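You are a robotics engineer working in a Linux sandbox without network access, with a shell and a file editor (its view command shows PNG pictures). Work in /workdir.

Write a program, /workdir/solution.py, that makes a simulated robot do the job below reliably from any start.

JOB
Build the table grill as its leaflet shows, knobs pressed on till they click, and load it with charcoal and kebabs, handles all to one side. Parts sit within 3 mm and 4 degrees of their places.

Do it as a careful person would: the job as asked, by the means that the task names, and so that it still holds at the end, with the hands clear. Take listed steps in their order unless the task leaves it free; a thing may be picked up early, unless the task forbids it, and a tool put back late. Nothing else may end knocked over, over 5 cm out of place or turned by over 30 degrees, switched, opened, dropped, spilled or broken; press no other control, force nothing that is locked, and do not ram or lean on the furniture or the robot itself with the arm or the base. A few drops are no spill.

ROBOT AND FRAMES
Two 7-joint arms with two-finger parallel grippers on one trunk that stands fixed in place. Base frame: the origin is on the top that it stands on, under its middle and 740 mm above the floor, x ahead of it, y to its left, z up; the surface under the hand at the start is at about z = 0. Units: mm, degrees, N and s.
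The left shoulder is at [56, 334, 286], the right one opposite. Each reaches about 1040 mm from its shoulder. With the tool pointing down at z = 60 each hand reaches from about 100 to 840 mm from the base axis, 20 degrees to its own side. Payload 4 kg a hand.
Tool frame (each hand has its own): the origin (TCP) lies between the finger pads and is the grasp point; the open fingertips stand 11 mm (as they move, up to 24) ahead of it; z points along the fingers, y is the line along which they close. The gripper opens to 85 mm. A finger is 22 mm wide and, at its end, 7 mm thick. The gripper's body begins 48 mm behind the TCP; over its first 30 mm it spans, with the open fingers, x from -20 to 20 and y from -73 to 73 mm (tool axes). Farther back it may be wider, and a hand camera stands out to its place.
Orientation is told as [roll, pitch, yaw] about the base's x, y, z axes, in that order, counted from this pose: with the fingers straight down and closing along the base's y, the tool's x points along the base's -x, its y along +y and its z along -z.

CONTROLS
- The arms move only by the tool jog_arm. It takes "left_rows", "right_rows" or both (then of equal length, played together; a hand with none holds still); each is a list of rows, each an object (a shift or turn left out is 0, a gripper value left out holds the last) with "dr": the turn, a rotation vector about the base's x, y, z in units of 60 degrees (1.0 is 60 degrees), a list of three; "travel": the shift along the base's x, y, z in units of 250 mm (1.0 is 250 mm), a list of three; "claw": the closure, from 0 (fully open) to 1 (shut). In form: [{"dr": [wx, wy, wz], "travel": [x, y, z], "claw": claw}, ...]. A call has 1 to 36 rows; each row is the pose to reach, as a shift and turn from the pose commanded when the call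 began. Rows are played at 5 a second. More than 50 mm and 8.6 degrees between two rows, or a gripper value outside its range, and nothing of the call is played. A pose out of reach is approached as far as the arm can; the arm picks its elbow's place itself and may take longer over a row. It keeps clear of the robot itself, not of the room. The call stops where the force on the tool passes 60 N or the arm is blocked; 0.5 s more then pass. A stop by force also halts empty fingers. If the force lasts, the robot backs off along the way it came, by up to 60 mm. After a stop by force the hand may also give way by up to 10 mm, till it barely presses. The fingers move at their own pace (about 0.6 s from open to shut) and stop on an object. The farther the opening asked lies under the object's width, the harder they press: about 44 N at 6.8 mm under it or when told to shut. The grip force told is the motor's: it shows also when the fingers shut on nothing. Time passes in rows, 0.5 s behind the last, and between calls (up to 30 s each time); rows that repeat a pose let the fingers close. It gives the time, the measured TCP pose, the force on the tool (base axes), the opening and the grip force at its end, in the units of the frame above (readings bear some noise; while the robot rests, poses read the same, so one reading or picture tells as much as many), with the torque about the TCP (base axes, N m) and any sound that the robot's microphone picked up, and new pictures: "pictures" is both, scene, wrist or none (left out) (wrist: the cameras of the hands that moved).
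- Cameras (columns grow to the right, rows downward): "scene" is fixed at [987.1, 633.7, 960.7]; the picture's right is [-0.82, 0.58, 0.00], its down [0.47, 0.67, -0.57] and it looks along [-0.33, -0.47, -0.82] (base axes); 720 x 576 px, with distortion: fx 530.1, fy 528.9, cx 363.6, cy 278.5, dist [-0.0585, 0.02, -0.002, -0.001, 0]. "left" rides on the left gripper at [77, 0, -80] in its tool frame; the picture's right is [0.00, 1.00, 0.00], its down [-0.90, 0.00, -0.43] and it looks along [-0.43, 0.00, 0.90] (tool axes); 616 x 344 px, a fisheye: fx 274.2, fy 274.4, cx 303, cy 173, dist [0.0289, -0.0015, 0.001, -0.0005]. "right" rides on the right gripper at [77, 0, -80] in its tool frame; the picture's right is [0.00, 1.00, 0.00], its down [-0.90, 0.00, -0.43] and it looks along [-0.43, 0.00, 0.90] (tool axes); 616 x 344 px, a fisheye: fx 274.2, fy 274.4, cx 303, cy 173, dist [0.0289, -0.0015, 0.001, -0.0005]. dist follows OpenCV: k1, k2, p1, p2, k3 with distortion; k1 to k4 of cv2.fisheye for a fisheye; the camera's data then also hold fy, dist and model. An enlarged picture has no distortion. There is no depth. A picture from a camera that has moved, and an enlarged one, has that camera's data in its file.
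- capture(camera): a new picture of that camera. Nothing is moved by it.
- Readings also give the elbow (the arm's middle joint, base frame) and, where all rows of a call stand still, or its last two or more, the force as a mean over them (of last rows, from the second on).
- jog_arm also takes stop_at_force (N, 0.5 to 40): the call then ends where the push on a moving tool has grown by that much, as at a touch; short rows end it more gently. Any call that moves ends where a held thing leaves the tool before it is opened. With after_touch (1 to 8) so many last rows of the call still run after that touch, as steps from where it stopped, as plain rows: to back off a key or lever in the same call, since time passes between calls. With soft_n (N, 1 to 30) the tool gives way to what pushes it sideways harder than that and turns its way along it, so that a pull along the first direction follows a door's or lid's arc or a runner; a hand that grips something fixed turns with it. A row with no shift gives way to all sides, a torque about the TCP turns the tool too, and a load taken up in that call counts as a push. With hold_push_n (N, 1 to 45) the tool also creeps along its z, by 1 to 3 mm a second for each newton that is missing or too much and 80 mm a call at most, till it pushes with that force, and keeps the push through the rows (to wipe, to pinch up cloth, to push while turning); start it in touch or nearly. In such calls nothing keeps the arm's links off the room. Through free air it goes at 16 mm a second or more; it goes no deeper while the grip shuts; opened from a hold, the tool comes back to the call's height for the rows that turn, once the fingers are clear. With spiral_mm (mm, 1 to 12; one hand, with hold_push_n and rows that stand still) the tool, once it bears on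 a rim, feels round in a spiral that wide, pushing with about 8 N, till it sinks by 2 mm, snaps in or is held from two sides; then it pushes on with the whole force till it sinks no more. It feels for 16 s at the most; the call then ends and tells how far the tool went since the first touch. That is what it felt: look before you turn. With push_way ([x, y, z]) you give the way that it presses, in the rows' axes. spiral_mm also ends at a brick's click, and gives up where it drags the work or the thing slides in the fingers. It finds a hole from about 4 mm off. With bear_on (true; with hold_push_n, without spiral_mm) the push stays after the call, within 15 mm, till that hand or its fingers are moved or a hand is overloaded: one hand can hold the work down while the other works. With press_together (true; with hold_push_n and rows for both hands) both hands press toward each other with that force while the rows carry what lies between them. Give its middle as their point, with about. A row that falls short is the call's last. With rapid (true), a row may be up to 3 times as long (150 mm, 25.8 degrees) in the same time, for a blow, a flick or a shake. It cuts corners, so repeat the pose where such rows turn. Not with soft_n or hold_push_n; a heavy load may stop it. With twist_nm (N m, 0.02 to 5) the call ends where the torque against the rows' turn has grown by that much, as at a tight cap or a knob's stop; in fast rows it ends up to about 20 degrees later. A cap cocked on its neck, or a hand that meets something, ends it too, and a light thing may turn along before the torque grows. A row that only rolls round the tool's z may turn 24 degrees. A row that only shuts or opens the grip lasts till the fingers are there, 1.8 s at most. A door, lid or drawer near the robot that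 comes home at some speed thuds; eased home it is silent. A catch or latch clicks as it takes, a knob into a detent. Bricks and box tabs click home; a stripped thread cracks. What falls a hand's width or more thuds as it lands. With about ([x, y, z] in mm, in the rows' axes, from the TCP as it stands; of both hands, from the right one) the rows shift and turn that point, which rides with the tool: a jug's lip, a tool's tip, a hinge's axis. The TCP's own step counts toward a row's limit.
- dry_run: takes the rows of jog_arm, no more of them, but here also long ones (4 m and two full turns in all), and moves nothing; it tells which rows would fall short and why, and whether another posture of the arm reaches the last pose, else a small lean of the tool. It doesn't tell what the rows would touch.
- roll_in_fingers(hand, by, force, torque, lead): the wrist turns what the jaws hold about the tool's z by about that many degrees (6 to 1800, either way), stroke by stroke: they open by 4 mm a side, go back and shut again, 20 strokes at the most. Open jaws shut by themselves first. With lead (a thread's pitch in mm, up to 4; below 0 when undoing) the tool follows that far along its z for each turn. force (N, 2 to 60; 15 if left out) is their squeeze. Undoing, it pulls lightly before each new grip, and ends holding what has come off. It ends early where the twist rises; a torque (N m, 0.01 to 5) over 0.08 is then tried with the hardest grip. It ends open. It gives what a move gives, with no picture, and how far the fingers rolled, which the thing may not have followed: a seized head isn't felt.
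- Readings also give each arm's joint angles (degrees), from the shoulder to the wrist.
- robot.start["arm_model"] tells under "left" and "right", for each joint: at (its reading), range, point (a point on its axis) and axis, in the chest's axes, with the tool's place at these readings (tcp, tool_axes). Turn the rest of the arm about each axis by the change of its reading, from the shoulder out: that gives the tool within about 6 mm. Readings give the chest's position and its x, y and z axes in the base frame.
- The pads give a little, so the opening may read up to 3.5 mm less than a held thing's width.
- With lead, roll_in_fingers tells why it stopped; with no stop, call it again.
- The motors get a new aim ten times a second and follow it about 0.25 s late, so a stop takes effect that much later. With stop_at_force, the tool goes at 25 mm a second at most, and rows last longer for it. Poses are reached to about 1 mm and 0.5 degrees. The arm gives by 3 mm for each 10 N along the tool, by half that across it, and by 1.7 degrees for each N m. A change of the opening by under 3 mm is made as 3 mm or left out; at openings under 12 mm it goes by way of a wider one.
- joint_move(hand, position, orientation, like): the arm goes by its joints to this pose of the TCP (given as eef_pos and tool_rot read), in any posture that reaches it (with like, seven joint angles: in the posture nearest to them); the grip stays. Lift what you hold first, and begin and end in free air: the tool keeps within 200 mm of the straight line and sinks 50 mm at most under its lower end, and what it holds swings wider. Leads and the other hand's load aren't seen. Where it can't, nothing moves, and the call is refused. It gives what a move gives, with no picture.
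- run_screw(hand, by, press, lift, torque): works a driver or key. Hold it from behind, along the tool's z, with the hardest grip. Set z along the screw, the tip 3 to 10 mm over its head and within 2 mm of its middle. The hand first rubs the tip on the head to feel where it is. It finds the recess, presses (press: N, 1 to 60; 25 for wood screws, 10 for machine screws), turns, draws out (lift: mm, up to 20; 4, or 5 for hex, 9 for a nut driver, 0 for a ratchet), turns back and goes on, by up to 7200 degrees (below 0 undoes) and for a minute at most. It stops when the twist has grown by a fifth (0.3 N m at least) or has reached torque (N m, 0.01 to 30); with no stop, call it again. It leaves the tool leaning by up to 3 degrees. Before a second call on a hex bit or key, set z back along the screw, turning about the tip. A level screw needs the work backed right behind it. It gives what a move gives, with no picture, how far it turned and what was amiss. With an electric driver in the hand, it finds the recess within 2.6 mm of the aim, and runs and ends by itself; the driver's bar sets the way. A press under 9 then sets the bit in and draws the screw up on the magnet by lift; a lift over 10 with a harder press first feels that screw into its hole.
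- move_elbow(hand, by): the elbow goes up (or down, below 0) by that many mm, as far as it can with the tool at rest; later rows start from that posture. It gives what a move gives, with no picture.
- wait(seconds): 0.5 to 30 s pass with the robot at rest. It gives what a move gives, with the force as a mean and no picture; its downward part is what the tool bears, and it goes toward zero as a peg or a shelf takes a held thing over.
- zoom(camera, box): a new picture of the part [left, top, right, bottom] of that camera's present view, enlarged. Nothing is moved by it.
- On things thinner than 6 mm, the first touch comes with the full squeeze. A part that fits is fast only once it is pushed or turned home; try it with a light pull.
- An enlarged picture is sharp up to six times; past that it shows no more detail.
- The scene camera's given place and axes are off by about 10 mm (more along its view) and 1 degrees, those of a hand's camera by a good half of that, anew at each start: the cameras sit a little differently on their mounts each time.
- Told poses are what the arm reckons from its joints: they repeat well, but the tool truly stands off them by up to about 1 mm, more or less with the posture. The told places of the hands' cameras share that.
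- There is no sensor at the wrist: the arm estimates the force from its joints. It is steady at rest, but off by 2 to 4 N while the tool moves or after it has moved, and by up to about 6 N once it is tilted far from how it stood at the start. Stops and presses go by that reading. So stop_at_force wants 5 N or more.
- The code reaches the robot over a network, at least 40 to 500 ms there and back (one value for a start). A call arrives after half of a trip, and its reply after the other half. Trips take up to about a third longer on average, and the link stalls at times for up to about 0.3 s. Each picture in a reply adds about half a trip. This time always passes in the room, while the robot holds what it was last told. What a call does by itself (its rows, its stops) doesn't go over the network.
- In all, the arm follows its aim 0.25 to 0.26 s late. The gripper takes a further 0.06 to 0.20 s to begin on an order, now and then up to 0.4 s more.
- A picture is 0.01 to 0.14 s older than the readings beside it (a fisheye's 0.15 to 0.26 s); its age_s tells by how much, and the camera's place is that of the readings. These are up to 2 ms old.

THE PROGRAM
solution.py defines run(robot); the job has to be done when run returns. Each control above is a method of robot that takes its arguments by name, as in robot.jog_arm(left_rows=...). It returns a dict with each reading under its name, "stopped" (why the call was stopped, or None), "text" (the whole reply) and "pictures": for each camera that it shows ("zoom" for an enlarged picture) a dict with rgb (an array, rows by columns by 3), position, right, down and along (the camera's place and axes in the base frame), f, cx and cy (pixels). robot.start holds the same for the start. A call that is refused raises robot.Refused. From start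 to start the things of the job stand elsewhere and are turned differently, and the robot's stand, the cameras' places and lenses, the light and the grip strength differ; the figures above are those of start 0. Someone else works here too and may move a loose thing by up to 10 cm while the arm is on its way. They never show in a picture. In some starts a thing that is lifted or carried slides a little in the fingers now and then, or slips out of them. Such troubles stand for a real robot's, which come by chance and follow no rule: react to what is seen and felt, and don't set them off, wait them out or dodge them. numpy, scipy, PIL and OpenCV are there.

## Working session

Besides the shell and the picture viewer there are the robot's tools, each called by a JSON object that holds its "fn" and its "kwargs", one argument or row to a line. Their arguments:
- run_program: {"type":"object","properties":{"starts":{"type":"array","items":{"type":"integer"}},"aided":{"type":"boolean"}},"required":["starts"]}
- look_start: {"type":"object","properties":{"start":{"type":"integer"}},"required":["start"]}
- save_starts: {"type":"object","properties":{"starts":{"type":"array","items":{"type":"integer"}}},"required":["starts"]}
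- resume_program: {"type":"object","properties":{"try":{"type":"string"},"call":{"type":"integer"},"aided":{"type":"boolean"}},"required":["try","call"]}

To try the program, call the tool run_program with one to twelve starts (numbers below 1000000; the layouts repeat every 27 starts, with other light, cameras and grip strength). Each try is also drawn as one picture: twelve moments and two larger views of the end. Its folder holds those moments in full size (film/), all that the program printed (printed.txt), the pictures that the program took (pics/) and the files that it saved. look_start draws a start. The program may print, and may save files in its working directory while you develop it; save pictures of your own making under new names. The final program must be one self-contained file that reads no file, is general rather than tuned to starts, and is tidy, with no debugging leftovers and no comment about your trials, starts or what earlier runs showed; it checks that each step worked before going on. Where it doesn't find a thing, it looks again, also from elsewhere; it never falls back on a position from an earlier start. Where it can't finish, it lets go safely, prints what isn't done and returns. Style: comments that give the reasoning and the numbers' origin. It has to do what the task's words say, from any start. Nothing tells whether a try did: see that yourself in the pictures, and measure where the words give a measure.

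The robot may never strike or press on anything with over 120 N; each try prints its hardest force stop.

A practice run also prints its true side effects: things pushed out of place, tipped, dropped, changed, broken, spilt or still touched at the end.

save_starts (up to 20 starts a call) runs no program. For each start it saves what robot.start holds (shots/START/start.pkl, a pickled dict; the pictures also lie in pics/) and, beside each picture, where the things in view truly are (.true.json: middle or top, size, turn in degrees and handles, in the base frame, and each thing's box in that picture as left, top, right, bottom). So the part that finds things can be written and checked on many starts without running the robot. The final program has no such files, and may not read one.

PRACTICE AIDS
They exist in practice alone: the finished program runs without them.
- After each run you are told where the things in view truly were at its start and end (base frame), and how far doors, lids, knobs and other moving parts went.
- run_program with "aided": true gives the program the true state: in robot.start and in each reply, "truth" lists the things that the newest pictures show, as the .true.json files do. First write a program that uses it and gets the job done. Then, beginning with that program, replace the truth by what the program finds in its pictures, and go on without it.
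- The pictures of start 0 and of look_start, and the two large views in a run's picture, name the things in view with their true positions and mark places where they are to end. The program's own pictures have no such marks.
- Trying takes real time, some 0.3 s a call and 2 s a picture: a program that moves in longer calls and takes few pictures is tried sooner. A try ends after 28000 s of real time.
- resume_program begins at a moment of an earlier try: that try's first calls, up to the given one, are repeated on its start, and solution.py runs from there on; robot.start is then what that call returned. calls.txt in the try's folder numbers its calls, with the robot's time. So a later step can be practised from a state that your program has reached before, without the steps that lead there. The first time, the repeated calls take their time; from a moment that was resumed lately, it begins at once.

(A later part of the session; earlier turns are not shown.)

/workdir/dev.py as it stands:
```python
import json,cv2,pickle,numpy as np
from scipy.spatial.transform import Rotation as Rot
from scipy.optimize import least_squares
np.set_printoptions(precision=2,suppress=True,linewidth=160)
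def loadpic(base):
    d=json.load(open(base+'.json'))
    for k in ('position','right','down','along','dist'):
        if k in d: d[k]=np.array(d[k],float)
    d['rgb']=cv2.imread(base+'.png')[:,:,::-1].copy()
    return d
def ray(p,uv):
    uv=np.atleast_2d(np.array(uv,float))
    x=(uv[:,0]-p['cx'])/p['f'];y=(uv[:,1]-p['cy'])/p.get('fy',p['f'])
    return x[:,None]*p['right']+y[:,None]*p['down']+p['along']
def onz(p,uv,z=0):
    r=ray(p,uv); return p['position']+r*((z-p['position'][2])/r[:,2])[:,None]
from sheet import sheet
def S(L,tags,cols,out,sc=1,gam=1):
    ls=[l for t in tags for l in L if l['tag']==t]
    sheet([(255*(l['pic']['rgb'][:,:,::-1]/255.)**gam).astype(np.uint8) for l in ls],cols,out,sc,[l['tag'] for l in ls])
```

```bash
cd /workdir && cat src/e_calibrate.py src/f_search.py dev/log.py dev/trace.py lg.sh resume.sh mock.py
```

```text
# ----------------------------------------------------------------------------
# Calibration. The cameras sit up to about 10 mm and 1 degree off their told
# places, and the walls have only 1 mm of play in their slots.
# ----------------------------------------------------------------------------
OPEN_PADS = Shape(pads(FULL_GAP), 1.5)


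def seen_by(picture, shape, place, screens=Solids(), camera_error=lambda x: np.eye(4)):
    """The sight of a shape whose pose in the room is place(x)."""
    view = inverse(picture.pose)
    return Sight(picture, shape, lambda x: inverse(camera_error(x)) @ view @ place(x),
                 (picture.robot + screens).at(view))


def pad_sight(picture, camera_error):
    view = inverse(MOUNT @ picture.camera.correction)
    return Sight(picture, OPEN_PADS, lambda x: inverse(camera_error(x)) @ view)


def align_with_pads(camera, pictures):
    """Find roughly where a hand's camera sits, by the open pads. They alone stay sharp in
    the mean of pictures from several places. Along its view it may be far off."""
    mean, found = copy.copy(pictures[0]), []
    mean.smooth = np.mean([p.smooth for p in pictures], 0)
    for along in range(-30, 31, 5):
        camera.correction, unknowns = pose(z=along), Unknowns()
        mount = unknowns.add((6, 6, 3), 0)
        fit = Fit([pad_sight(mean, mount)], unknowns.sigma)
        found.append((fit.support * fit.count, camera.correction @ mount(fit.x)))
    camera.correction = max(found, key=lambda f: f[0])[1]


def calibrate_hand(camera, of_pads, of_frame, frame):
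    """Correct a hand camera's mount finely, and return the frame's pose as this hand sees it.

    The open pads tie the camera to the tool; the frame, which must come out the same
    from all sides, fixes its angles."""
    for spread in (1.0, 0.2):
        unknowns = Unknowns()
        mount = unknowns.add(2 * spread, 0.7 * spread)
        move = unknowns.add((7 * spread, 7 * spread, 0.5), (0, 0, 3 * spread))
        sights = [pad_sight(of_pads, mount)]
        for picture in of_frame:
            # The arm's own reckoning is off by a few tenths, differently in each posture.
            slack = unknowns.add(0.3, 0.05)
            sights.append(seen_by(picture, SHAPES["frame"], lambda x, T=frame: T @ move(x),
                                  camera_error=lambda x, s=slack: mount(x) @ s(x)))
        fit = Fit(sights, unknowns.sigma, 3000)
        camera.correction, frame = camera.correction @ mount(fit.x), frame @ move(fit.x)
    return frame, fit


def calibrate_scene(camera, pictures, frame):
    """Correct the scene camera on the frame, in the whole view and then enlarged."""
    camera.correction = np.eye(4)
    for picture, spread in zip(pictures, (1.0, 0.15)):
        unknowns = Unknowns()
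        # Turning about the frame, not the camera, keeps the frame still in the picture.
        error = unknowns.add(25 * spread, 0.8)
        fit = Fit([seen_by(picture, SHAPES["frame"], lambda x: frame @ error(x))], unknowns.sigma, 4000)
        camera.correction = inverse(picture.told) @ frame @ inverse(error(fit.x)) @ inverse(frame) @ picture.pose
    return fit


# ----------------------------------------------------------------------------
# Finding things. Pictures from several sides are laid onto a level plane; what
# lies at that height falls together, and the rest smears out.
# ----------------------------------------------------------------------------
REACHED_AREA = np.array([(170.0, -480.0), (930.0, 640.0)])  # all that the arms reach ahead


def ramp(value, zero, one):
    return np.clip((value - zero) / (one - zero), 0, 1)


def tones(picture, colours):
    """How much colours look like each material. They are taken relative to the table's,
    the commonest bright colour, which cancels exposure and colour cast."""
    if not hasattr(picture, "white"):
        spots = box(*(np.arange(a, b, 20) for a, b in REACHED_AREA.T), (0,))
        seen = picture.sample(picture.project(spots[in_view(picture, spots)])[None])[0]
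        picture.white = np.median(seen[seen.mean(1) >= np.percentile(seen.mean(1), 60)], 0)
    r, g, b = np.moveaxis(colours / picture.white, -1, 0)
    light = (r + g + b) / 3
    red, yellow = (r - g) / (light + 0.1), (g - b) / (light + 0.1)
    neutral = ramp(np.abs(red), 0.14, 0.07) * ramp(yellow, 0.16, 0.08)
    return {"black": ramp(light, 0.72, 0.52) * neutral,
            "coal": ramp(light, 0.55, 0.38) * neutral,
            "steel": np.maximum(ramp(light, 0.9, 0.7), ramp(yellow, -0.02, -0.07)) * ramp(light, 0.3, 0.45) * neutral,
            "green": ramp(red, -0.06, -0.14) * ramp(yellow, 0.0, 0.06),
            "meat": ramp(red, 0.2, 0.33) * ramp(yellow, 0.45, 0.33),
            "brass": ramp(yellow, 0.22, 0.4)}


def in_view(picture, points, screens=Solids()):
    local = apply(inverse(picture.pose), points)
    # The fisheye's picture fades to black about 60 degrees off its axis.
    seen = picture.holds(picture.pixels(local), 2) & (unit(local)[:, 2] > np.cos(np.radians(58)))
    seen[seen] = ~(picture.robot + screens).hide(points[seen], picture.pose[:3, 3])
    return seen


class TopView:
    """The mean tones and edge directions of some pictures on the plane at a height."""

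    STEP = 2.0

    def __init__(self, pictures, screens, area, height, tone):
        self.corner = area[0]
        xs, ys = (np.arange(a, b, self.STEP) for a, b in area.T)
        grid = np.stack(np.meshgrid(xs, ys, [height], indexing="ij"), -1)[:, :, 0]
        coarse = grid[1::3, 1::3]
        total, self.views = np.zeros(grid.shape, np.float32), np.zeros(grid.shape[:2], np.float32)
        for picture in pictures:
            seen = in_view(picture, coarse.reshape(-1, 3), screens).reshape(coarse.shape[:2])
            if seen.any():
                seen = cv2.resize(seen.astype(np.float32), self.views.shape[::-1]) > 0.99
                colours = picture.sample(picture.project(grid))
                level = np.log(colours + 40)
                gx, gy = np.gradient(level, axis=(0, 1))
                # Edge directions are doubled, so that both sides of a line add up.
                doubled = np.mean((gx + 1j * gy) ** 2, -1)
                edge = doubled / (np.abs(doubled) + 0.04 ** 2)
                total += seen[..., None] * np.dstack([tones(picture, colours)[tone], edge.real, edge.imag])
                self.views += seen
        total /= np.maximum(self.views, 1)[..., None]
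        self.tone, self.edges = total[..., 0].copy(), total[..., 1] + 1j * total[..., 2]

    def best_places(self, look, count):
        """The places, with yaw and score, where a look matches best."""
        best, yaws = np.zeros(self.views.shape, np.float32), np.zeros(self.views.shape)
        for yaw in look.yaws:
            score = look.score(self, yaw)
            yaws[score > best], best = yaw, np.maximum(best, score)
        peaks = np.argwhere((best == cv2.dilate(best, np.ones((9, 9), np.uint8))) & (best > 0.15))
        peaks = sorted(map(tuple, peaks), key=lambda p: -best[p])[:count]
        return [(*(self.corner + self.STEP * np.array(p)), yaws[p], best[p]) for p in peaks]


class Look:
    """How a part looks from above: a rectangle of one tone at some height, with edges
    along all its sides, and with other tones in a margin round it."""

    def __init__(self, tone, height, length, width, margin=8.0):
        self.tone, self.height, self.margin = tone, height, margin
        self.half = np.array([length, width]) / 2
        # From one yaw to the next, the rectangle's ends move by 5 mm.
        self.yaws = np.linspace(0, 180, int(np.pi * length / 10), endpoint=False)

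    def score(self, view, yaw):
        def mean(layer, where):
            return cv2.filter2D(layer, -1, np.float32(where / where.sum()), borderType=cv2.BORDER_CONSTANT)

        reach = int((np.linalg.norm(self.half) + self.margin) / view.STEP) + 3
        steps = np.arange(-reach, reach + 1) * view.STEP
        z = (steps[:, None] + 1j * steps) * np.exp(-1j * np.radians(yaw))
        past_end, past_side = np.abs(z.real) - self.half[0], np.abs(z.imag) - self.half[1]
        outside = np.maximum(past_end, past_side)
        tone = mean(view.tone, outside < 0)
        if self.margin:
            tone *= 1 - mean(view.tone, (outside > 3) & (outside < 3 + self.margin))
        across = np.float32((view.edges * np.exp(-2j * np.radians(yaw))).real)
        border = np.abs(outside) < 3
        sides = [mean(-across, border & (past_side > past_end) & (s * z.imag > 0)) for s in (-1, 1)]
        if self.half[1] > 5:  # a wall is too thin to show its ends
            sides += [mean(across, border & (past_side <= past_end) & (s * z.real > 0)) for s in (-1, 1)]
        edges = np.prod(np.maximum(sides, 0.02), 0) ** (1 / len(sides))
        return np.sqrt(np.maximum(tone, 0) * edges)


LOOKS = {
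    "frame": Look("black", PLATE_TOP, 274, 154),
    "pan": Look("steel", 19, 224, 96, margin=0),
    "grate": Look("black", 24, 224, 96),
    "long wall": Look("green", 94, 235, 4),
    "short wall": Look("green", 96, 116, 4),
    "kebab": Look("meat", 17, 96, 23),
    "briquette": Look("coal", 20, 54, 30),
    "knob": Look("brass", 14, 22, 22),
}
# ---- development only: logs what the program does ----
import time as _t
_L=open('dev.log','w') if __name__!='dv' else None
def _log(*a):
    n=globals().get('REC');s='%3d'%n.n if n else ''
    print(s,*a,file=_L,flush=True)
_FITS=[]
def _wrap(cls,name,before=None,after=None):
    f=getattr(cls,name)
    def g(*a,**k):
        if before: before(*a,**k)
        try: r=f(*a,**k)
        except Trouble as e:
            if not hasattr(e,'told'): e.told=1;_log('TROUBLE in',name,e,_sup() if _FITS else '',_FITS and '%.2f'%_FITS[-1].support_across());_shot('trouble')
            raise
        if after: after(r,*a,**k)
        return r
    setattr(cls,name,g)
def _p(T): return '[%.1f %.1f %.1f | %.1f %.1f]'%(*T[:3,3],yaw_of(T),tilt_of(T))
def _f(v): return '['+' '.join('%.1f'%x for x in v)+']'
def _shot(tag):
    if not _FITS or not _FITS[-1].sights: return
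    out={}
    for s in _FITS[-1].sights:
        im=out.setdefault(id(s.picture),(255*(np.clip(s.picture.smooth[:,:,::-1],0,255)/255.)**.7).astype(np.uint8).copy())
        for p,h in zip(s.pixels,getattr(s,'hits',np.zeros(len(s.pixels)))): cv2.circle(im,tuple(np.round(p*16).astype(int)),16,(0,255,0) if h else (0,0,255),-1,cv2.LINE_AA,4)
    ims=list(out.values())[:3];H=max(i.shape[0] for i in ims)
    import os;os.makedirs('fits',exist_ok=True)
    cv2.imwrite('fits/%04d_%s.jpg'%(REC.n,tag),np.hstack([np.pad(i,((0,H-i.shape[0]),(0,0),(0,0))) for i in ims]))
_wrap(Fit,'__init__',after=lambda r,s,*a,**k:(_FITS.clear(),_FITS.append(s)))
def _sup(): return ' '.join('%.2f/%d'%(_FITS[-1].support_of([s]),s.outline.sum()) for s in _FITS[-1].sights)
def _play(r,h,poses,gap=None,**o):
    if o or not r or h.heard or gap==0:
        _log('   play',h.side[0],o and list(o.values()),'stop=%s'%str(h.stopped)[:70] if not r else '',h.heard,'err',_f(h.pose[:3,3]-poses[-1][:3,3]),'F',_f(h.force),'M',_f(np.array(REC.last[h.side+'_ft_torque'])*10),'gap',h.gap)
_wrap(Hand,'play',after=_play)
_wrap(Hand,'swing_elbow',lambda h,p:_S.update(e=h.elbow.copy(),f=h.elbow_fault(h.angles,p),T=h.pose),lambda r,h,p:_log('   swing',h.side,_f(_S['e']),'->',_f(h.elbow),'fault %.0f -> %.0f'%(_S['f'],h.elbow_fault(h.angles,p)),'tool',_f(difference(_S['T'],h.pose))))
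def _rd(r,h,reply):
    import re
    m=re.findall(r'.*leant.*',reply.get('text',''))
    if m: _log('   LEANT',m,_f(h.elbow))
_wrap(Hand,'read',after=_rd)
_wrap(Bench,'drive',after=lambda r,b,h,T,g:apart(h.pose,T)[0]>2 and _log('   drive missed',_f(h.pose[:3,3]-T[:3,3])))
_wrap(Survey,'find',after=lambda r,s,k,c,p,*a,**kw:_log('find',k,' '.join(('+' if q in s.bench.parts else '')+'%.2f/%.2f'%q.rating+(_f([*q.pose[:3,3],yaw_of(q.pose)]) if q in s.bench.parts else '') for _,q in sorted(s.rated,key=lambda r:-r[0])[:c+1])))
_wrap(Survey,'find_leaflet',after=lambda r,s,*a:_log('leaflet',[_p(p.pose) for p in s.bench.all('leaflet')]))
_wrap(Survey,'calibrate',after=lambda r,s:_log('calibrated',_p(s.bench.frame.pose),[_f(difference(np.eye(4),c.correction)) for c in [h.camera for h in s.bench.hands]+[s.bench.scene]]))
_S={}
def _b4pick(j,h,g,p): _S['T']=p.pose.copy();_log('PICK',p.kind,h.side,_p(p.pose),'lean %.0f'%tilt_of(g.tool),'w',g.width,'cpu %.0f'%_t.process_time())
_wrap(Job,'pick',_b4pick,lambda r,j,h,g,p:(_log('   picked; moved',_f(difference(_S['T'],p.pose)),_sup()),_shot('pick')))
def _b4m(j,pics,p,*a): _S['T']=p.pose.copy();_S['F']=j.bench.frame.pose.copy();_S['piv']=a[2].copy()
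def _true_off(p,place):
    tr=REC.last.get('truth',[]);fr=[t for t in tr if 'frame' in t['name']]
    c=p.corners().mean(0);near=[t for t in tr if np.linalg.norm(t['centre']-c)<12 and p.kind.split()[0][:4] in t['name']]
    if not fr or not near: return ''
    f=pose(*fr[0]['centre'][:2],0,fr[0]['yaw']);d=apply(inverse(f),near[0]['centre'])-p.corners(place).mean(0)
    return 'TRUE '+_f(d)+' (meas '+_f(apply(inverse(_S['J'].bench.frame.pose),c)-p.corners(place).mean(0))+') tilt %s'%near[0].get('tilt')
def _am(r,j,pics,p,*a):
    F=j.bench.frame.pose;h=[h for h in j.bench.hands if h.load is p];_S['J']=j
    _log('   measure',('in hand '+_f(difference(_S['piv'],p.pose@inverse(_S['T'])@_S['piv']))+' F '+_f(h[0].force)) if h else 'SEATED '+_f(difference(F@_S['place'],p.pose))+' '+_true_off(p,_S['place']),'frame',_f(difference(_S['F'],F)[[0,1,2,5]]),_sup(),'LOST' if r is None else '');_shot('held' if h else 'seated')
_wrap(Job,'check',lambda j,pics,p,s,pl:_S.update(place=pl))
_wrap(Job,'measure',_b4m,_am)
def _al(r,j,h,p): _log('   locate %.1f'%r,_f(difference(_S['L'],p.pose)[[0,1,5]]),_sup(),'across %.2f'%_FITS[-1].support_across())
_wrap(Job,'locate',lambda j,h,p:_S.update(L=p.pose.copy()),_al)
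_TR=[]
def _truth(r):
    for t in r.get('truth',[]):
        v=np.r_[t['centre'],t['yaw'] or 0,t.get('tilt') or 0]
        if not any(n==t['name'] and np.abs(v-o).max()<2.5 for n,o in _TR):
            _TR.append((t['name'],v))
            if REC.n>45: _log('      ~',t['name'],_f(v))
_wrap(Job,'next_move');_wrap(Survey,'first_look')
_wrap(Job,'set_aside',lambda j,h,g,p:_log('   aside',_p(p)))
_wrap(Job,'seat',lambda j,h,g,s,p:_log('   to',_p(p)))

_ch=calibrate_hand
def calibrate_hand(c,*a):
    c0=c.correction;r=_ch(c,*a);_log('hand',c.name,_f(c0[:3,3]),_f(difference(np.eye(4),c.correction)),' '.join('%.2f'%s.hits.mean() for s in r[1].sights),_p(r[0]));return r
# ---- development only: records every call; can replay an earlier record first ----
import pickle as _pk, time as _tm, os as _os
np.set_printoptions(precision=2,suppress=True,linewidth=170)
def _pack(r):
    r=dict(r)
    if 'pictures' in r: r['pictures']={k:{**p,'rgb':cv2.imencode('.png',np.ascontiguousarray(p['rgb']),[cv2.IMWRITE_PNG_COMPRESSION,1])[1]} for k,p in r['pictures'].items()}
    return r
def _unpack(r):
    r=dict(r)
    if 'pictures' in r: r['pictures']={k:{**p,'rgb':cv2.imdecode(p['rgb'],1)} for k,p in r['pictures'].items()}
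    return r
def _records(f):
    out=[]
    with open(f,'rb') as h:
        while True:
            try: out.append(_pk.load(h))
            except Exception: return out
class EndOfRecord(BaseException): pass
class Recorder:
    def __init__(s,robot,old=None,upto=0,write=True):
        s.robot=robot;s.n=0;s.old=_records(old)[:upto+1] if old else []
        s.Refused=robot.Refused if robot else type('Refused',(Exception,),{})
        s.f=open('trace.pkl','wb') if write else None
        s.start=_unpack(s.old[0][2]) if s.old else robot.start
        s.last=s.start;s._put('start',{},s.start)
    def _put(s,name,kw,r):
        if s.f: _pk.dump((name,kw,_pack(r)),s.f);s.f.flush()
    def __getattr__(s,name):
        def call(**kw):
            s.n+=1
            if s.n<len(s.old):
                if s.old[s.n][0]!=name: raise EndOfRecord(f'call {s.n}: {name} but recorded {s.old[s.n][0]}')
                kw,r=s.old[s.n][1],_unpack(s.old[s.n][2])
            elif s.robot is None: raise EndOfRecord(f'call {s.n}: {name} {str(kw)[:200]}')
            else: r=getattr(s.robot,name)(**kw)
            s._put(name,kw,r);s.last=r
            if '_truth' in globals(): _truth(r)
            return r
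        return call
REPLAY=None
_run=run
def run(robot):
    global REC
    REC=Recorder(robot,*(REPLAY or ()))
    t=_tm.time()
    try: _run(REC)
    finally: print('real %.0f s, cpu %.0f s, %d calls'%(_tm.time()-t,_tm.process_time(),REC.n))
#!/bin/bash
# lg.sh RUN FROM TO : compact log
awk -v a=$2 -v b=$3 '$1>=a && $1<=b' runs/$1/dev.log | grep -v "picked;\|play . {}\|find [lskbgp]" | sed 's/stop=stopped in row/STOP/; s/ (.* hand): the force on the tool changed by as mu.*  err/ err/; s/  */ /g' | cut -c1-${4:-190}
#!/bin/bash
# resume.sh RUN CALL : build a solution that replays the recorded calls, then goes on live
python build.py dev/log.py dev/trace.py && sed -i "s#^REPLAY=None#REPLAY=('/workdir/runs/$1/trace.pkl',$2)#" solution.py
# runs solution.py offline against a recorded trace (replays as long as the calls agree)
import sys,os,runpy
run=os.path.abspath(sys.argv[1]);os.makedirs('/tmp/mock',exist_ok=True);sol=os.path.abspath('solution.py');os.chdir('/tmp/mock')
g={'__name__':'m'};exec(compile(open(sol).read(),sol,'exec'),g)
g['REC']=g['Recorder'](None,run+'/trace.pkl',int(sys.argv[2]) if len(sys.argv)>2 else 99999,False)
try: g['_run'](g['REC'])
except g['EndOfRecord'] as e: print('end of record',e)
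```

```bash
cd /workdir && ls runs | tail; wc -l runs/016_start2/dev.log; grep -n "TROUBLE\|LEANT\|swing\|drive missed" runs/016_start2/dev.log | cut -c1-260; cat runs/016_start2/printed.txt | tail -20; ls runs/016_start2
```

```text
013_start0
013_start1
014_start0
014_start1
015_start0
015_start1
016_start0
016_start1
016_start2
016_start3
137 runs/016_start2/dev.log
1: 12    swing right [86.0 -339.0 706.0] -> [81.0 -304.9 705.1] fault 65 -> 0 tool [-0.3 -0.2 -0.3 0.2 0.0 0.0]
2: 20    swing right [322.1 -102.9 524.0] -> [327.3 -173.0 569.9] fault 96 -> 0 tool [-0.1 0.0 -0.4 -0.2 0.0 0.2]
67:113    LEANT ['the right upper arm leant on something, up to 23 N'] [356.9 -377.0 581.0]
69:113 TROUBLE in drive the right arm was stopped: stopped in row 36 (right hand): the arm was blocked (upper arm on something outside); the commanded pose is now the measured one 0.98/195 0.80/227 0.98/107 0.91/544 0.92
70:115    swing right [357.0 -377.0 580.1] -> [364.1 -297.1 574.9] fault 362 -> 0 tool [0.1 0.3 -0.1 -0.2 -0.0 0.1]
77:136 TROUBLE in drive the right arm was stopped: out of reach 0.93/42 1.00/40 1.00/40 1.00/40 0.96
83:157    LEANT ['the right upper arm leant on something, up to 22 N'] [289.8 -372.1 636.1]
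85:157 TROUBLE in drive the right arm was stopped: stopped in row 26 (right hand): the arm was blocked (upper arm on something outside); the commanded pose is now the measured one 0.97/40 1.00/40 1.00/40 1.00/40 0.94
86:159    swing right [288.8 -372.0 635.9] -> [284.0 -339.1 642.0] fault 282 -> 60 tool [-0.1 0.5 0.5 -0.1 -0.1 -0.1]
87:162    swing left [98.9 324.1 705.1] -> [88.1 360.0 705.0] fault 33 -> 0 tool [-0.3 -0.4 0.6 0.0 -0.1 0.1]
88:172    swing right [88.9 -342.1 705.0] -> [88.9 -342.1 705.0] fault 41 -> 41 tool [0.0 0.0 -0.0 -0.0 0.0 0.0]
89:176    swing right [196.0 -320.0 684.0] -> [193.9 -241.9 675.0] fault 333 -> 0 tool [-0.1 0.2 0.5 0.0 0.2 -0.0]
121:216    swing left [91.1 424.1 695.1] -> [101.9 346.2 703.9] fault 33 -> 0 tool [0.3 0.3 -0.7 0.2 0.0 0.0]
137:239 TROUBLE in locate a knob isn't where it was 0.00/40 0.08
Trouble: the right arm was stopped: stopped in row 36 (right hand): the arm was blocked (upper arm on something outside); the commanded pose is now the measured one
Trouble: the right arm was stopped: out of reach
Trouble: the right arm was stopped: stopped in row 26 (right hand): the arm was blocked (upper arm on something outside); the commanded pose is now the measured one
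Trouble: a knob isn't where it was
Not done: ['knob', 'briquette', 'kebab']
real 686 s, cpu 94 s, 240 calls
calls.txt
dev.log
film
film.png
fits
pics
printed.txt
solution.py
trace.pkl
```

```bash
cd /workdir && sed -n 55,137p runs/016_start2/dev.log | cut -c1-230
```

```text
101    play r [9.0]   err [-0.3 0.2 -0.2] F [0.4 -0.7 -0.5] M [1.3 1.2 1.1] gap 22.0
102    locate 0.4 [0.3 -0.2 0.1] 0.97/155 across 0.97
103    play r {}   err [0.1 0.2 0.3] F [0.5 -0.7 -0.2] M [1.0 1.4 1.1] gap 2.8
103    picked; moved [0.5 -0.8 0.0 0.0 0.0 -0.1] 0.97/155
103    to [0.0 65.0 18.0 | 180.0 0.0]
104       ~ long grill wall [459.0 86.0 175.0 -84.0 0.0]
106    measure in hand [-0.3 0.1 1.2 0.5 -0.1 0.2] F [-0.1 0.2 -2.8] frame [-1.2 -0.2 -0.1 0.0] 1.00/102 0.92/188 0.98/218 0.90/563 
107       ~ long grill wall [459.0 85.0 172.0 -84.0 0.0]
108       ~ long grill wall [459.0 85.0 63.0 -83.0 0.0]
108    play r [9.0]   err [0.4 -0.1 2.0] F [1.2 -1.1 2.7] M [0.6 4.2 1.5] gap 2.8
112    measure SEATED [0.0 -0.4 0.6 -0.4 -0.0 0.1] TRUE [-0.0 0.5 0.0] (meas [0.0 0.1 0.6]) tilt 0 frame [-0.0 -0.1 0.4 0.0] 0.98/195 0.80/227 0.98/107 0.91/544 
112 PICK short wall right [638.3 -256.4 10.0 | 96.9 0.0] lean 18 w 3 cpu 44
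113    LEANT ['the right upper arm leant on something, up to 23 N'] [356.9 -377.0 581.0]
113    play r {} stop=stopped in row 36 (right hand): the arm was blocked (upper arm on some  err [-0.4 1.9 225.6] F [0.0 -0.2 -0.7] M [0.6 -0.1 0.1] gap 22.0
113 TROUBLE in drive the right arm was stopped: stopped in row 36 (right hand): the arm was blocked (upper arm on something outside); the commanded pose is now the measured one 0.98/195 0.80/227 0.98/107 0.91/544 0.92
115    swing right [357.0 -377.0 580.1] -> [364.1 -297.1 574.9] fault 362 -> 0 tool [0.1 0.3 -0.1 -0.2 -0.0 0.1]
135 find short wall +0.62/0.90[598.3 -261.1 10.0 95.9] +0.54/0.95[638.8 -256.2 10.0 96.5] 0.30/0.64
135 find kebab +0.59/0.98[674.1 502.1 4.0 2.2] +0.60/0.93[679.9 333.9 4.0 2.0] +0.58/0.94[676.4 446.1 4.0 2.0] +0.58/0.91[678.3 389.8 4.0 2.3] 0.60/0.71
135 find briquette +0.67/1.00[666.2 31.0 0.0 -0.3] +0.64/0.95[601.3 -101.2 0.0 171.2] +0.51/0.98[726.9 212.7 0.0 80.4] +0.51/0.99[791.6 182.5 0.0 77.1] +0.52/0.92[708.9 109.2 0.0 106.3]
135 find knob +0.64/1.00[397.7 141.9 0.0 60.0] +0.55/0.96[738.4 -55.9 0.0 0.0] +0.49/0.98[424.6 -113.2 0.0 60.0] +0.51/0.95[392.9 44.7 0.0 60.0]
135 PICK short wall right [598.3 -261.1 10.0 | 95.9 0.0] lean 18 w 3 cpu 54
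136    play r {} stop=out of reach  err [-209.4 -4.4 375.0] F [0.7 0.4 -1.6] M [-0.5 2.1 0.2] gap 21.6
136 TROUBLE in drive the right arm was stopped: out of reach 0.93/42 1.00/40 1.00/40 1.00/40 0.96
156 find short wall +0.66/0.92[598.1 -261.9 10.0 95.8] +0.61/0.94[640.1 -258.8 10.0 95.9]
156 find kebab +0.63/0.98[674.1 502.2 4.0 2.1] +0.65/0.96[678.4 389.6 4.0 2.1] +0.62/0.97[676.3 446.0 4.0 1.9] +0.63/0.95[680.5 334.2 4.0 1.9] 0.63/0.78
156 find briquette +0.67/0.93[664.4 30.8 0.0 0.5] +0.60/0.96[599.3 -101.5 0.0 170.2] +0.54/1.00[726.9 211.7 0.0 82.1] +0.52/0.89[791.0 181.8 0.0 78.3] +0.48/0.86[710.4 107.7 0.0 105.5]
156 find knob +0.52/1.00[424.9 -112.9 0.0 60.0] +0.55/0.94[394.4 43.7 0.0 90.0] +0.47/1.00[397.8 142.9 0.0 60.0] +0.47/0.99[736.7 -55.4 0.0 0.0]
156 PICK short wall right [640.1 -258.8 10.0 | 95.9 0.0] lean 18 w 3 cpu 63
157    LEANT ['the right upper arm leant on something, up to 22 N'] [289.8 -372.1 636.1]
157    play r {} stop=stopped in row 26 (right hand): the arm was blocked (upper arm on some  err [-85.3 15.8 325.1] F [0.5 0.0 -0.3] M [0.5 1.1 0.5] gap 22.4
157 TROUBLE in drive the right arm was stopped: stopped in row 26 (right hand): the arm was blocked (upper arm on something outside); the commanded pose is now the measured one 0.97/40 1.00/40 1.00/40 1.00/40 0.94
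159    swing right [288.8 -372.0 635.9] -> [284.0 -339.1 642.0] fault 282 -> 60 tool [-0.1 0.5 0.5 -0.1 -0.1 -0.1]
162    swing left [98.9 324.1 705.1] -> [88.1 360.0 705.0] fault 33 -> 0 tool [-0.3 -0.4 0.6 0.0 -0.1 0.1]
172    swing right [88.9 -342.1 705.0] -> [88.9 -342.1 705.0] fault 41 -> 41 tool [0.0 0.0 -0.0 -0.0 0.0 0.0]
176    swing right [196.0 -320.0 684.0] -> [193.9 -241.9 675.0] fault 333 -> 0 tool [-0.1 0.2 0.5 0.0 0.2 -0.0]
184 find short wall +0.60/0.98[597.5 -260.8 10.0 95.8] +0.56/0.97[638.7 -256.3 10.0 95.4] 0.53/0.72
184 find kebab +0.63/0.98[679.1 389.5 4.0 2.0] +0.62/0.98[681.1 333.5 4.0 2.0] +0.63/0.97[677.2 445.7 4.0 1.9] +0.63/0.94[675.0 501.7 4.0 1.9] 0.62/0.72
184 find briquette +0.66/1.00[792.1 181.7 0.0 78.2] +0.60/0.99[727.4 211.4 0.0 83.1] +0.68/0.90[667.0 31.0 0.0 -0.7] +0.52/0.97[710.7 107.7 0.0 106.1] +0.65/0.86[601.4 -102.1 0.0 169.9]
184 find knob +0.52/1.00[739.0 -55.3 0.0 30.0] +0.52/1.00[426.4 -113.8 0.0 90.0] +0.50/0.99[394.3 44.2 0.0 30.0] +0.46/1.00[397.5 142.8 0.0 0.0]
184 PICK short wall right [638.7 -256.3 10.0 | -84.6 0.0] lean 18 w 3 cpu 73
186    locate 1.7 [0.7 1.0 0.6] 0.99/142 across 1.00
187    play r [9.0]   err [-0.4 -0.1 0.3] F [-0.7 1.2 -0.9] M [-1.6 0.8 3.5] gap 21.6
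188    locate 0.4 [0.3 0.2 -0.1] 0.94/142 across 0.96
189    play r {}   err [-0.1 -0.1 0.5] F [-0.7 1.2 -0.9] M [-1.1 0.7 3.5] gap 2.8
189    picked; moved [1.1 1.2 0.0 0.0 0.0 0.6] 0.94/142
189    to [125.0 0.0 18.0 | -90.0 0.0]
190       ~ short grill wall [508.0 215.0 176.0 -174.0 0.0]
192    measure in hand [0.8 0.0 1.1 0.1 0.2 0.0] F [-0.2 0.7 -3.2] frame [0.5 -0.4 -0.5 -0.0] 0.99/118 0.89/193 0.98/103 0.90/511 
193       ~ short grill wall [509.0 216.0 170.0 -174.0 0.0]
194       ~ short grill wall [509.0 216.0 63.0 -173.0 0.0]
194    play r [9.0]   err [0.9 -0.0 2.0] F [-0.4 -0.8 2.0] M [0.2 -1.0 2.9] gap 2.8
198    measure SEATED [-0.8 0.0 1.2 -0.0 -0.2 0.1] TRUE [-0.1 -0.2 0.0] (meas [0.0 1.0 1.2]) tilt 0 frame [-0.1 -0.0 0.1 -0.0] 1.00/95 0.83/281 0.98/63 0.90/432 
198 PICK short wall right [597.5 -260.8 10.0 | 95.8 0.0] lean 0 w 3 cpu 75
201    locate 1.2 [0.7 0.8 0.0] 0.99/112 across 0.97
202    play r [9.0]   err [0.0 0.0 0.1] F [0.5 0.3 -0.7] M [0.1 2.6 1.8] gap 22.0
203    locate 0.2 [0.1 -0.1 0.1] 0.97/126 across 0.98
204    play r {}   err [-0.2 -0.3 -0.3] F [0.7 0.5 -0.7] M [0.1 2.2 1.6] gap 2.8
204    picked; moved [0.9 0.7 0.0 0.0 0.0 0.1] 0.97/126
204    to [-125.0 0.0 18.0 | 90.0 0.0]
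205       ~ short grill wall [539.0 -32.0 175.0 -173.0 0.0]
207    measure in hand [0.1 -0.1 0.8 -0.0 -0.1 -0.1] F [1.2 0.9 -3.2] frame [0.1 0.3 -0.2 0.0] 1.00/88 0.88/190 0.97/112 0.90/474 
208       ~ short grill wall [539.0 -32.0 171.0 -173.0 0.0]
209       ~ short grill wall [538.0 -32.0 63.0 -173.0 0.0]
209    play r [9.0]   err [-0.0 -0.5 2.2] F [0.6 1.1 2.6] M [-3.3 5.1 2.4] gap 2.8
213    measure SEATED [0.7 0.9 0.3 0.3 -0.1 -0.3] TRUE [0.2 1.2 0.0] (meas [-0.7 0.6 0.3]) tilt 0 frame [0.0 0.1 0.6 0.0] 1.00/107 0.89/249 1.00/38 0.90/419 
213 PICK knob left [426.4 -113.8 0.0 | 90.0 0.0] lean 6 w 25 cpu 85
216    swing left [91.1 424.1 695.1] -> [101.9 346.2 703.9] fault 33 -> 0 tool [0.3 0.3 -0.7 0.2 0.0 0.0]
218    locate 1.5 [-1.4 -0.6 0.0] 0.95/40 across 0.93
219    play l [9.0]   err [0.3 0.7 -0.5] F [1.6 0.0 1.8] M [1.1 3.6 0.0] gap 42.0
220    locate 0.2 [0.2 0.1 0.0] 0.95/40 across 0.83
221    play l {}   err [0.3 0.3 0.1] F [1.5 0.1 1.9] M [1.0 3.6 0.2] gap 23.9
221    picked; moved [555.0 -36.7 490.1 0.2 180.0 -0.3] 0.95/40
221    to [125.0 -65.0 109.0 | 60.0 0.0]
224    measure in hand [0.0 0.1 0.3 0.0 0.6 0.0] F [2.0 -0.8 -1.0] frame [-2.2 -1.8 0.3 -0.0] 1.00/29 0.91/99 1.00/16 0.90/402 
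226    play l [9.0]   err [0.3 -0.1 2.7] F [1.2 -1.1 5.4] M [5.1 4.6 -0.1] gap 23.2
229    play l {}   err [-0.2 0.1 -0.1] F [1.8 -0.5 -1.3] M [3.2 3.6 -1.4] gap 0.0
231    play l [9.0] stop=stopped in row 1 (left hand): the force on the tool changed by as much  err [0.3 0.3 8.7] F [0.8 -1.1 0.9] M [3.9 2.9 1.5] gap 0.0
232    play l [35, [0, 0, -1]]  snap err [-0.3 0.0 -1.5] F [-8.8 1.5 34.7] M [6.2 9.4 -1.3] gap 0.0
235    measure SEATED [-0.1 -0.1 0.3 -0.0 0.3 -0.0]  frame [-0.1 0.4 0.0 0.0] 1.00/30 0.85/100 1.00/40 0.92/416 
235 PICK knob left [394.3 44.2 0.0 | 30.0 0.0] lean 0 w 25 cpu 93
237    locate 1.1 [-0.7 -0.8 0.0] 1.00/40 across 0.98
238    play l [9.0]   err [-0.4 0.1 -0.1] F [1.4 -0.8 1.8] M [2.7 3.0 -0.5] gap 41.6
239 TROUBLE in locate a knob isn't where it was 0.00/40 0.08
```

View /workdir/runs/016_start2/film.png

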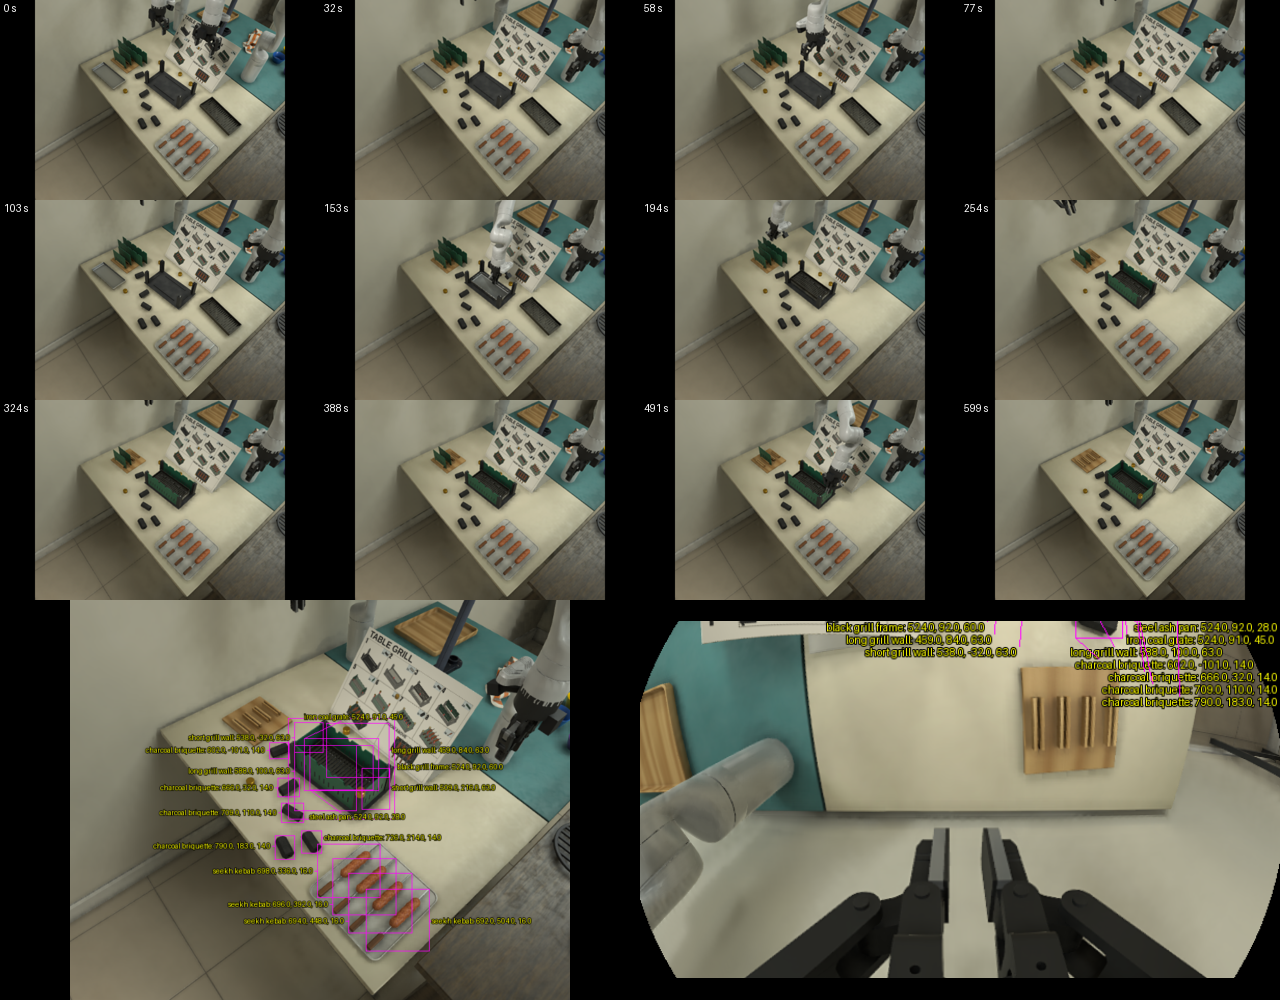

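```bash
cd /workdir && cat dv.py | head -60; cat tr.py; python tr.py runs/016_start2 113 136 157 2>&1 | cut -c1-600 | head -90
```

```text
from dev import *
import glob,time,os,sys
def src(which='abcdefghijklmnop',g=None):
    for p in sorted(glob.glob('src/*.py')):
        if p[4] in which: exec(compile(open(p).read(),p,'exec'),globals())
src()
def run(robot): pass
exec(open('dev/trace.py').read())
def bgr(im,gam=.75): return (255*(np.clip(im[:,:,::-1],0,255)/255.)**gam).astype(np.uint8)
def draw(sights,k=1,gam=.7):
    out={}
    for s in sights:
        if id(s.picture) not in out:
            out[id(s.picture)]=cv2.resize(bgr(s.picture.smooth,gam),None,fx=k,fy=k,interpolation=cv2.INTER_CUBIC)
        im=out[id(s.picture)]
        for p,h in zip(s.pixels,getattr(s,'hits',np.ones(len(s.pixels)))):
            cv2.circle(im,tuple(np.round(((p+.5)*k-.5)*16).astype(int)),16,(0,255,0) if h else (0,0,255),-1,cv2.LINE_AA,4)
    return list(out.values())
def survey(n):
    import io,contextlib
    g=dict(globals());exec(open('dev/x2.py').read(),g)
    rec=Recorder(None,f'runs/008_start{n}/trace.pkl',999,False)
    with contextlib.redirect_stdout(io.StringIO()): L,R,sc=g['run'](rec)
    truth=json.load(open(f'shots/{n}/pics/000_scene.true.json'))['things']
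    return L,R,sc,g['LOG'],truth
STARTS=[3,7,8,13,15,19,22,23,24,26]
def kind_of(name):
    for k,w in (('frame','frame'),('pan','pan'),('grate','grate'),('long wall','long'),('short wall','short'),('briquette','briq'),('kebab','kebab')):
        if w in name: return k
def true_pose(t):
    k=kind_of(t['name']);x,y,_=t['centre'];z=t['foot_top_z'][0]
    if k=='kebab': return k,pose(x,y,z,t['yaw']-90)@pose(-19.5)
    if k=='briquette': return k,pose(x,y,z,t['yaw']+90)
    return k,pose(x,y,z,t['yaw'])
def calibrated(n):
    L,R,sc,LOG,truth=survey(n)
    c=pickle.load(open('calib.pkl','rb'))[n]
    L.camera.correction,R.camera.correction,sc.correction=c[:3]
    return L,R,sc,LOG,[true_pose(t) for t in truth if kind_of(t['name'])]
import sys,pickle,re
def rec(f):
    out=[]
    with open(f,'rb') as h:
        while True:
            try: out.append(pickle.load(h))
            except Exception: return out
if __name__=='__main__':
    R=rec(f'runs/{sys.argv[1]}/trace.pkl')
    for n in map(int,sys.argv[2:]):
        name,kw,r=R[n];side='left' if 'left_rows' in kw else 'right'
        print(n,name,{k:(len(v) if 'rows' in k else v) for k,v in kw.items()})
        print('  ',' / '.join(l for l in r['text'].split('\n') if not re.match(r'chest|truth|(left|right)_(joint|elbow)|'+('right' if side=='left' else 'left')+'_',l))[:900])
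Traceback (most recent call last):
  File "/workdir/tr.py", line 9, in <module>
    R=rec(f'runs/{sys.argv[1]}/trace.pkl')
  File "/workdir/tr.py", line 4, in rec
    with open(f,'rb') as h:
         ~~~~^^^^^^^^
FileNotFoundError: [Errno 2] No such file or directory: 'runs/runs/016_start2/trace.pkl'
```

```bash
cd /workdir && ls runs/016_start2/fits | tail -5; cat t28.py
```

```text
0213_seated.jpg
0221_pick.jpg
0224_held.jpg
0235_seated.jpg
0239_trouble.jpg
from t27 import *
import t27
f0=t27.fake
def fk(b,log):
    f0(b,log);tr=Hand.travel;sw=Hand.swing_elbow
    def travel(h,poses,gap=None):
        log['ey']=0;a=h.aim;e0=h.elbow;r=tr(h,poses,gap)
        if log['ey']<-345: print('   ey',round(log['ey']),e0.round(),a[:3,3].round(),round(yaw_of(a@DOWN)),'->',poses[-1][:3,3].round(),round(yaw_of(poses[-1]@DOWN)),h.elbow.round())
        return r
    def swing(h,poses):
        log['fault']=0;sw(h,poses)
        if log['fault']>25: print('   fault',h.side,round(log['fault']),h.aim[:3,3].round(),round(yaw_of(h.aim@DOWN)),'->',poses[-1][:3,3].round(),round(yaw_of(poses[-1]@DOWN)))
    Hand.travel=travel;Hand.swing_elbow=swing
t27.fake=fk
for n in map(int,sys.argv[1:]): sim(n)
```

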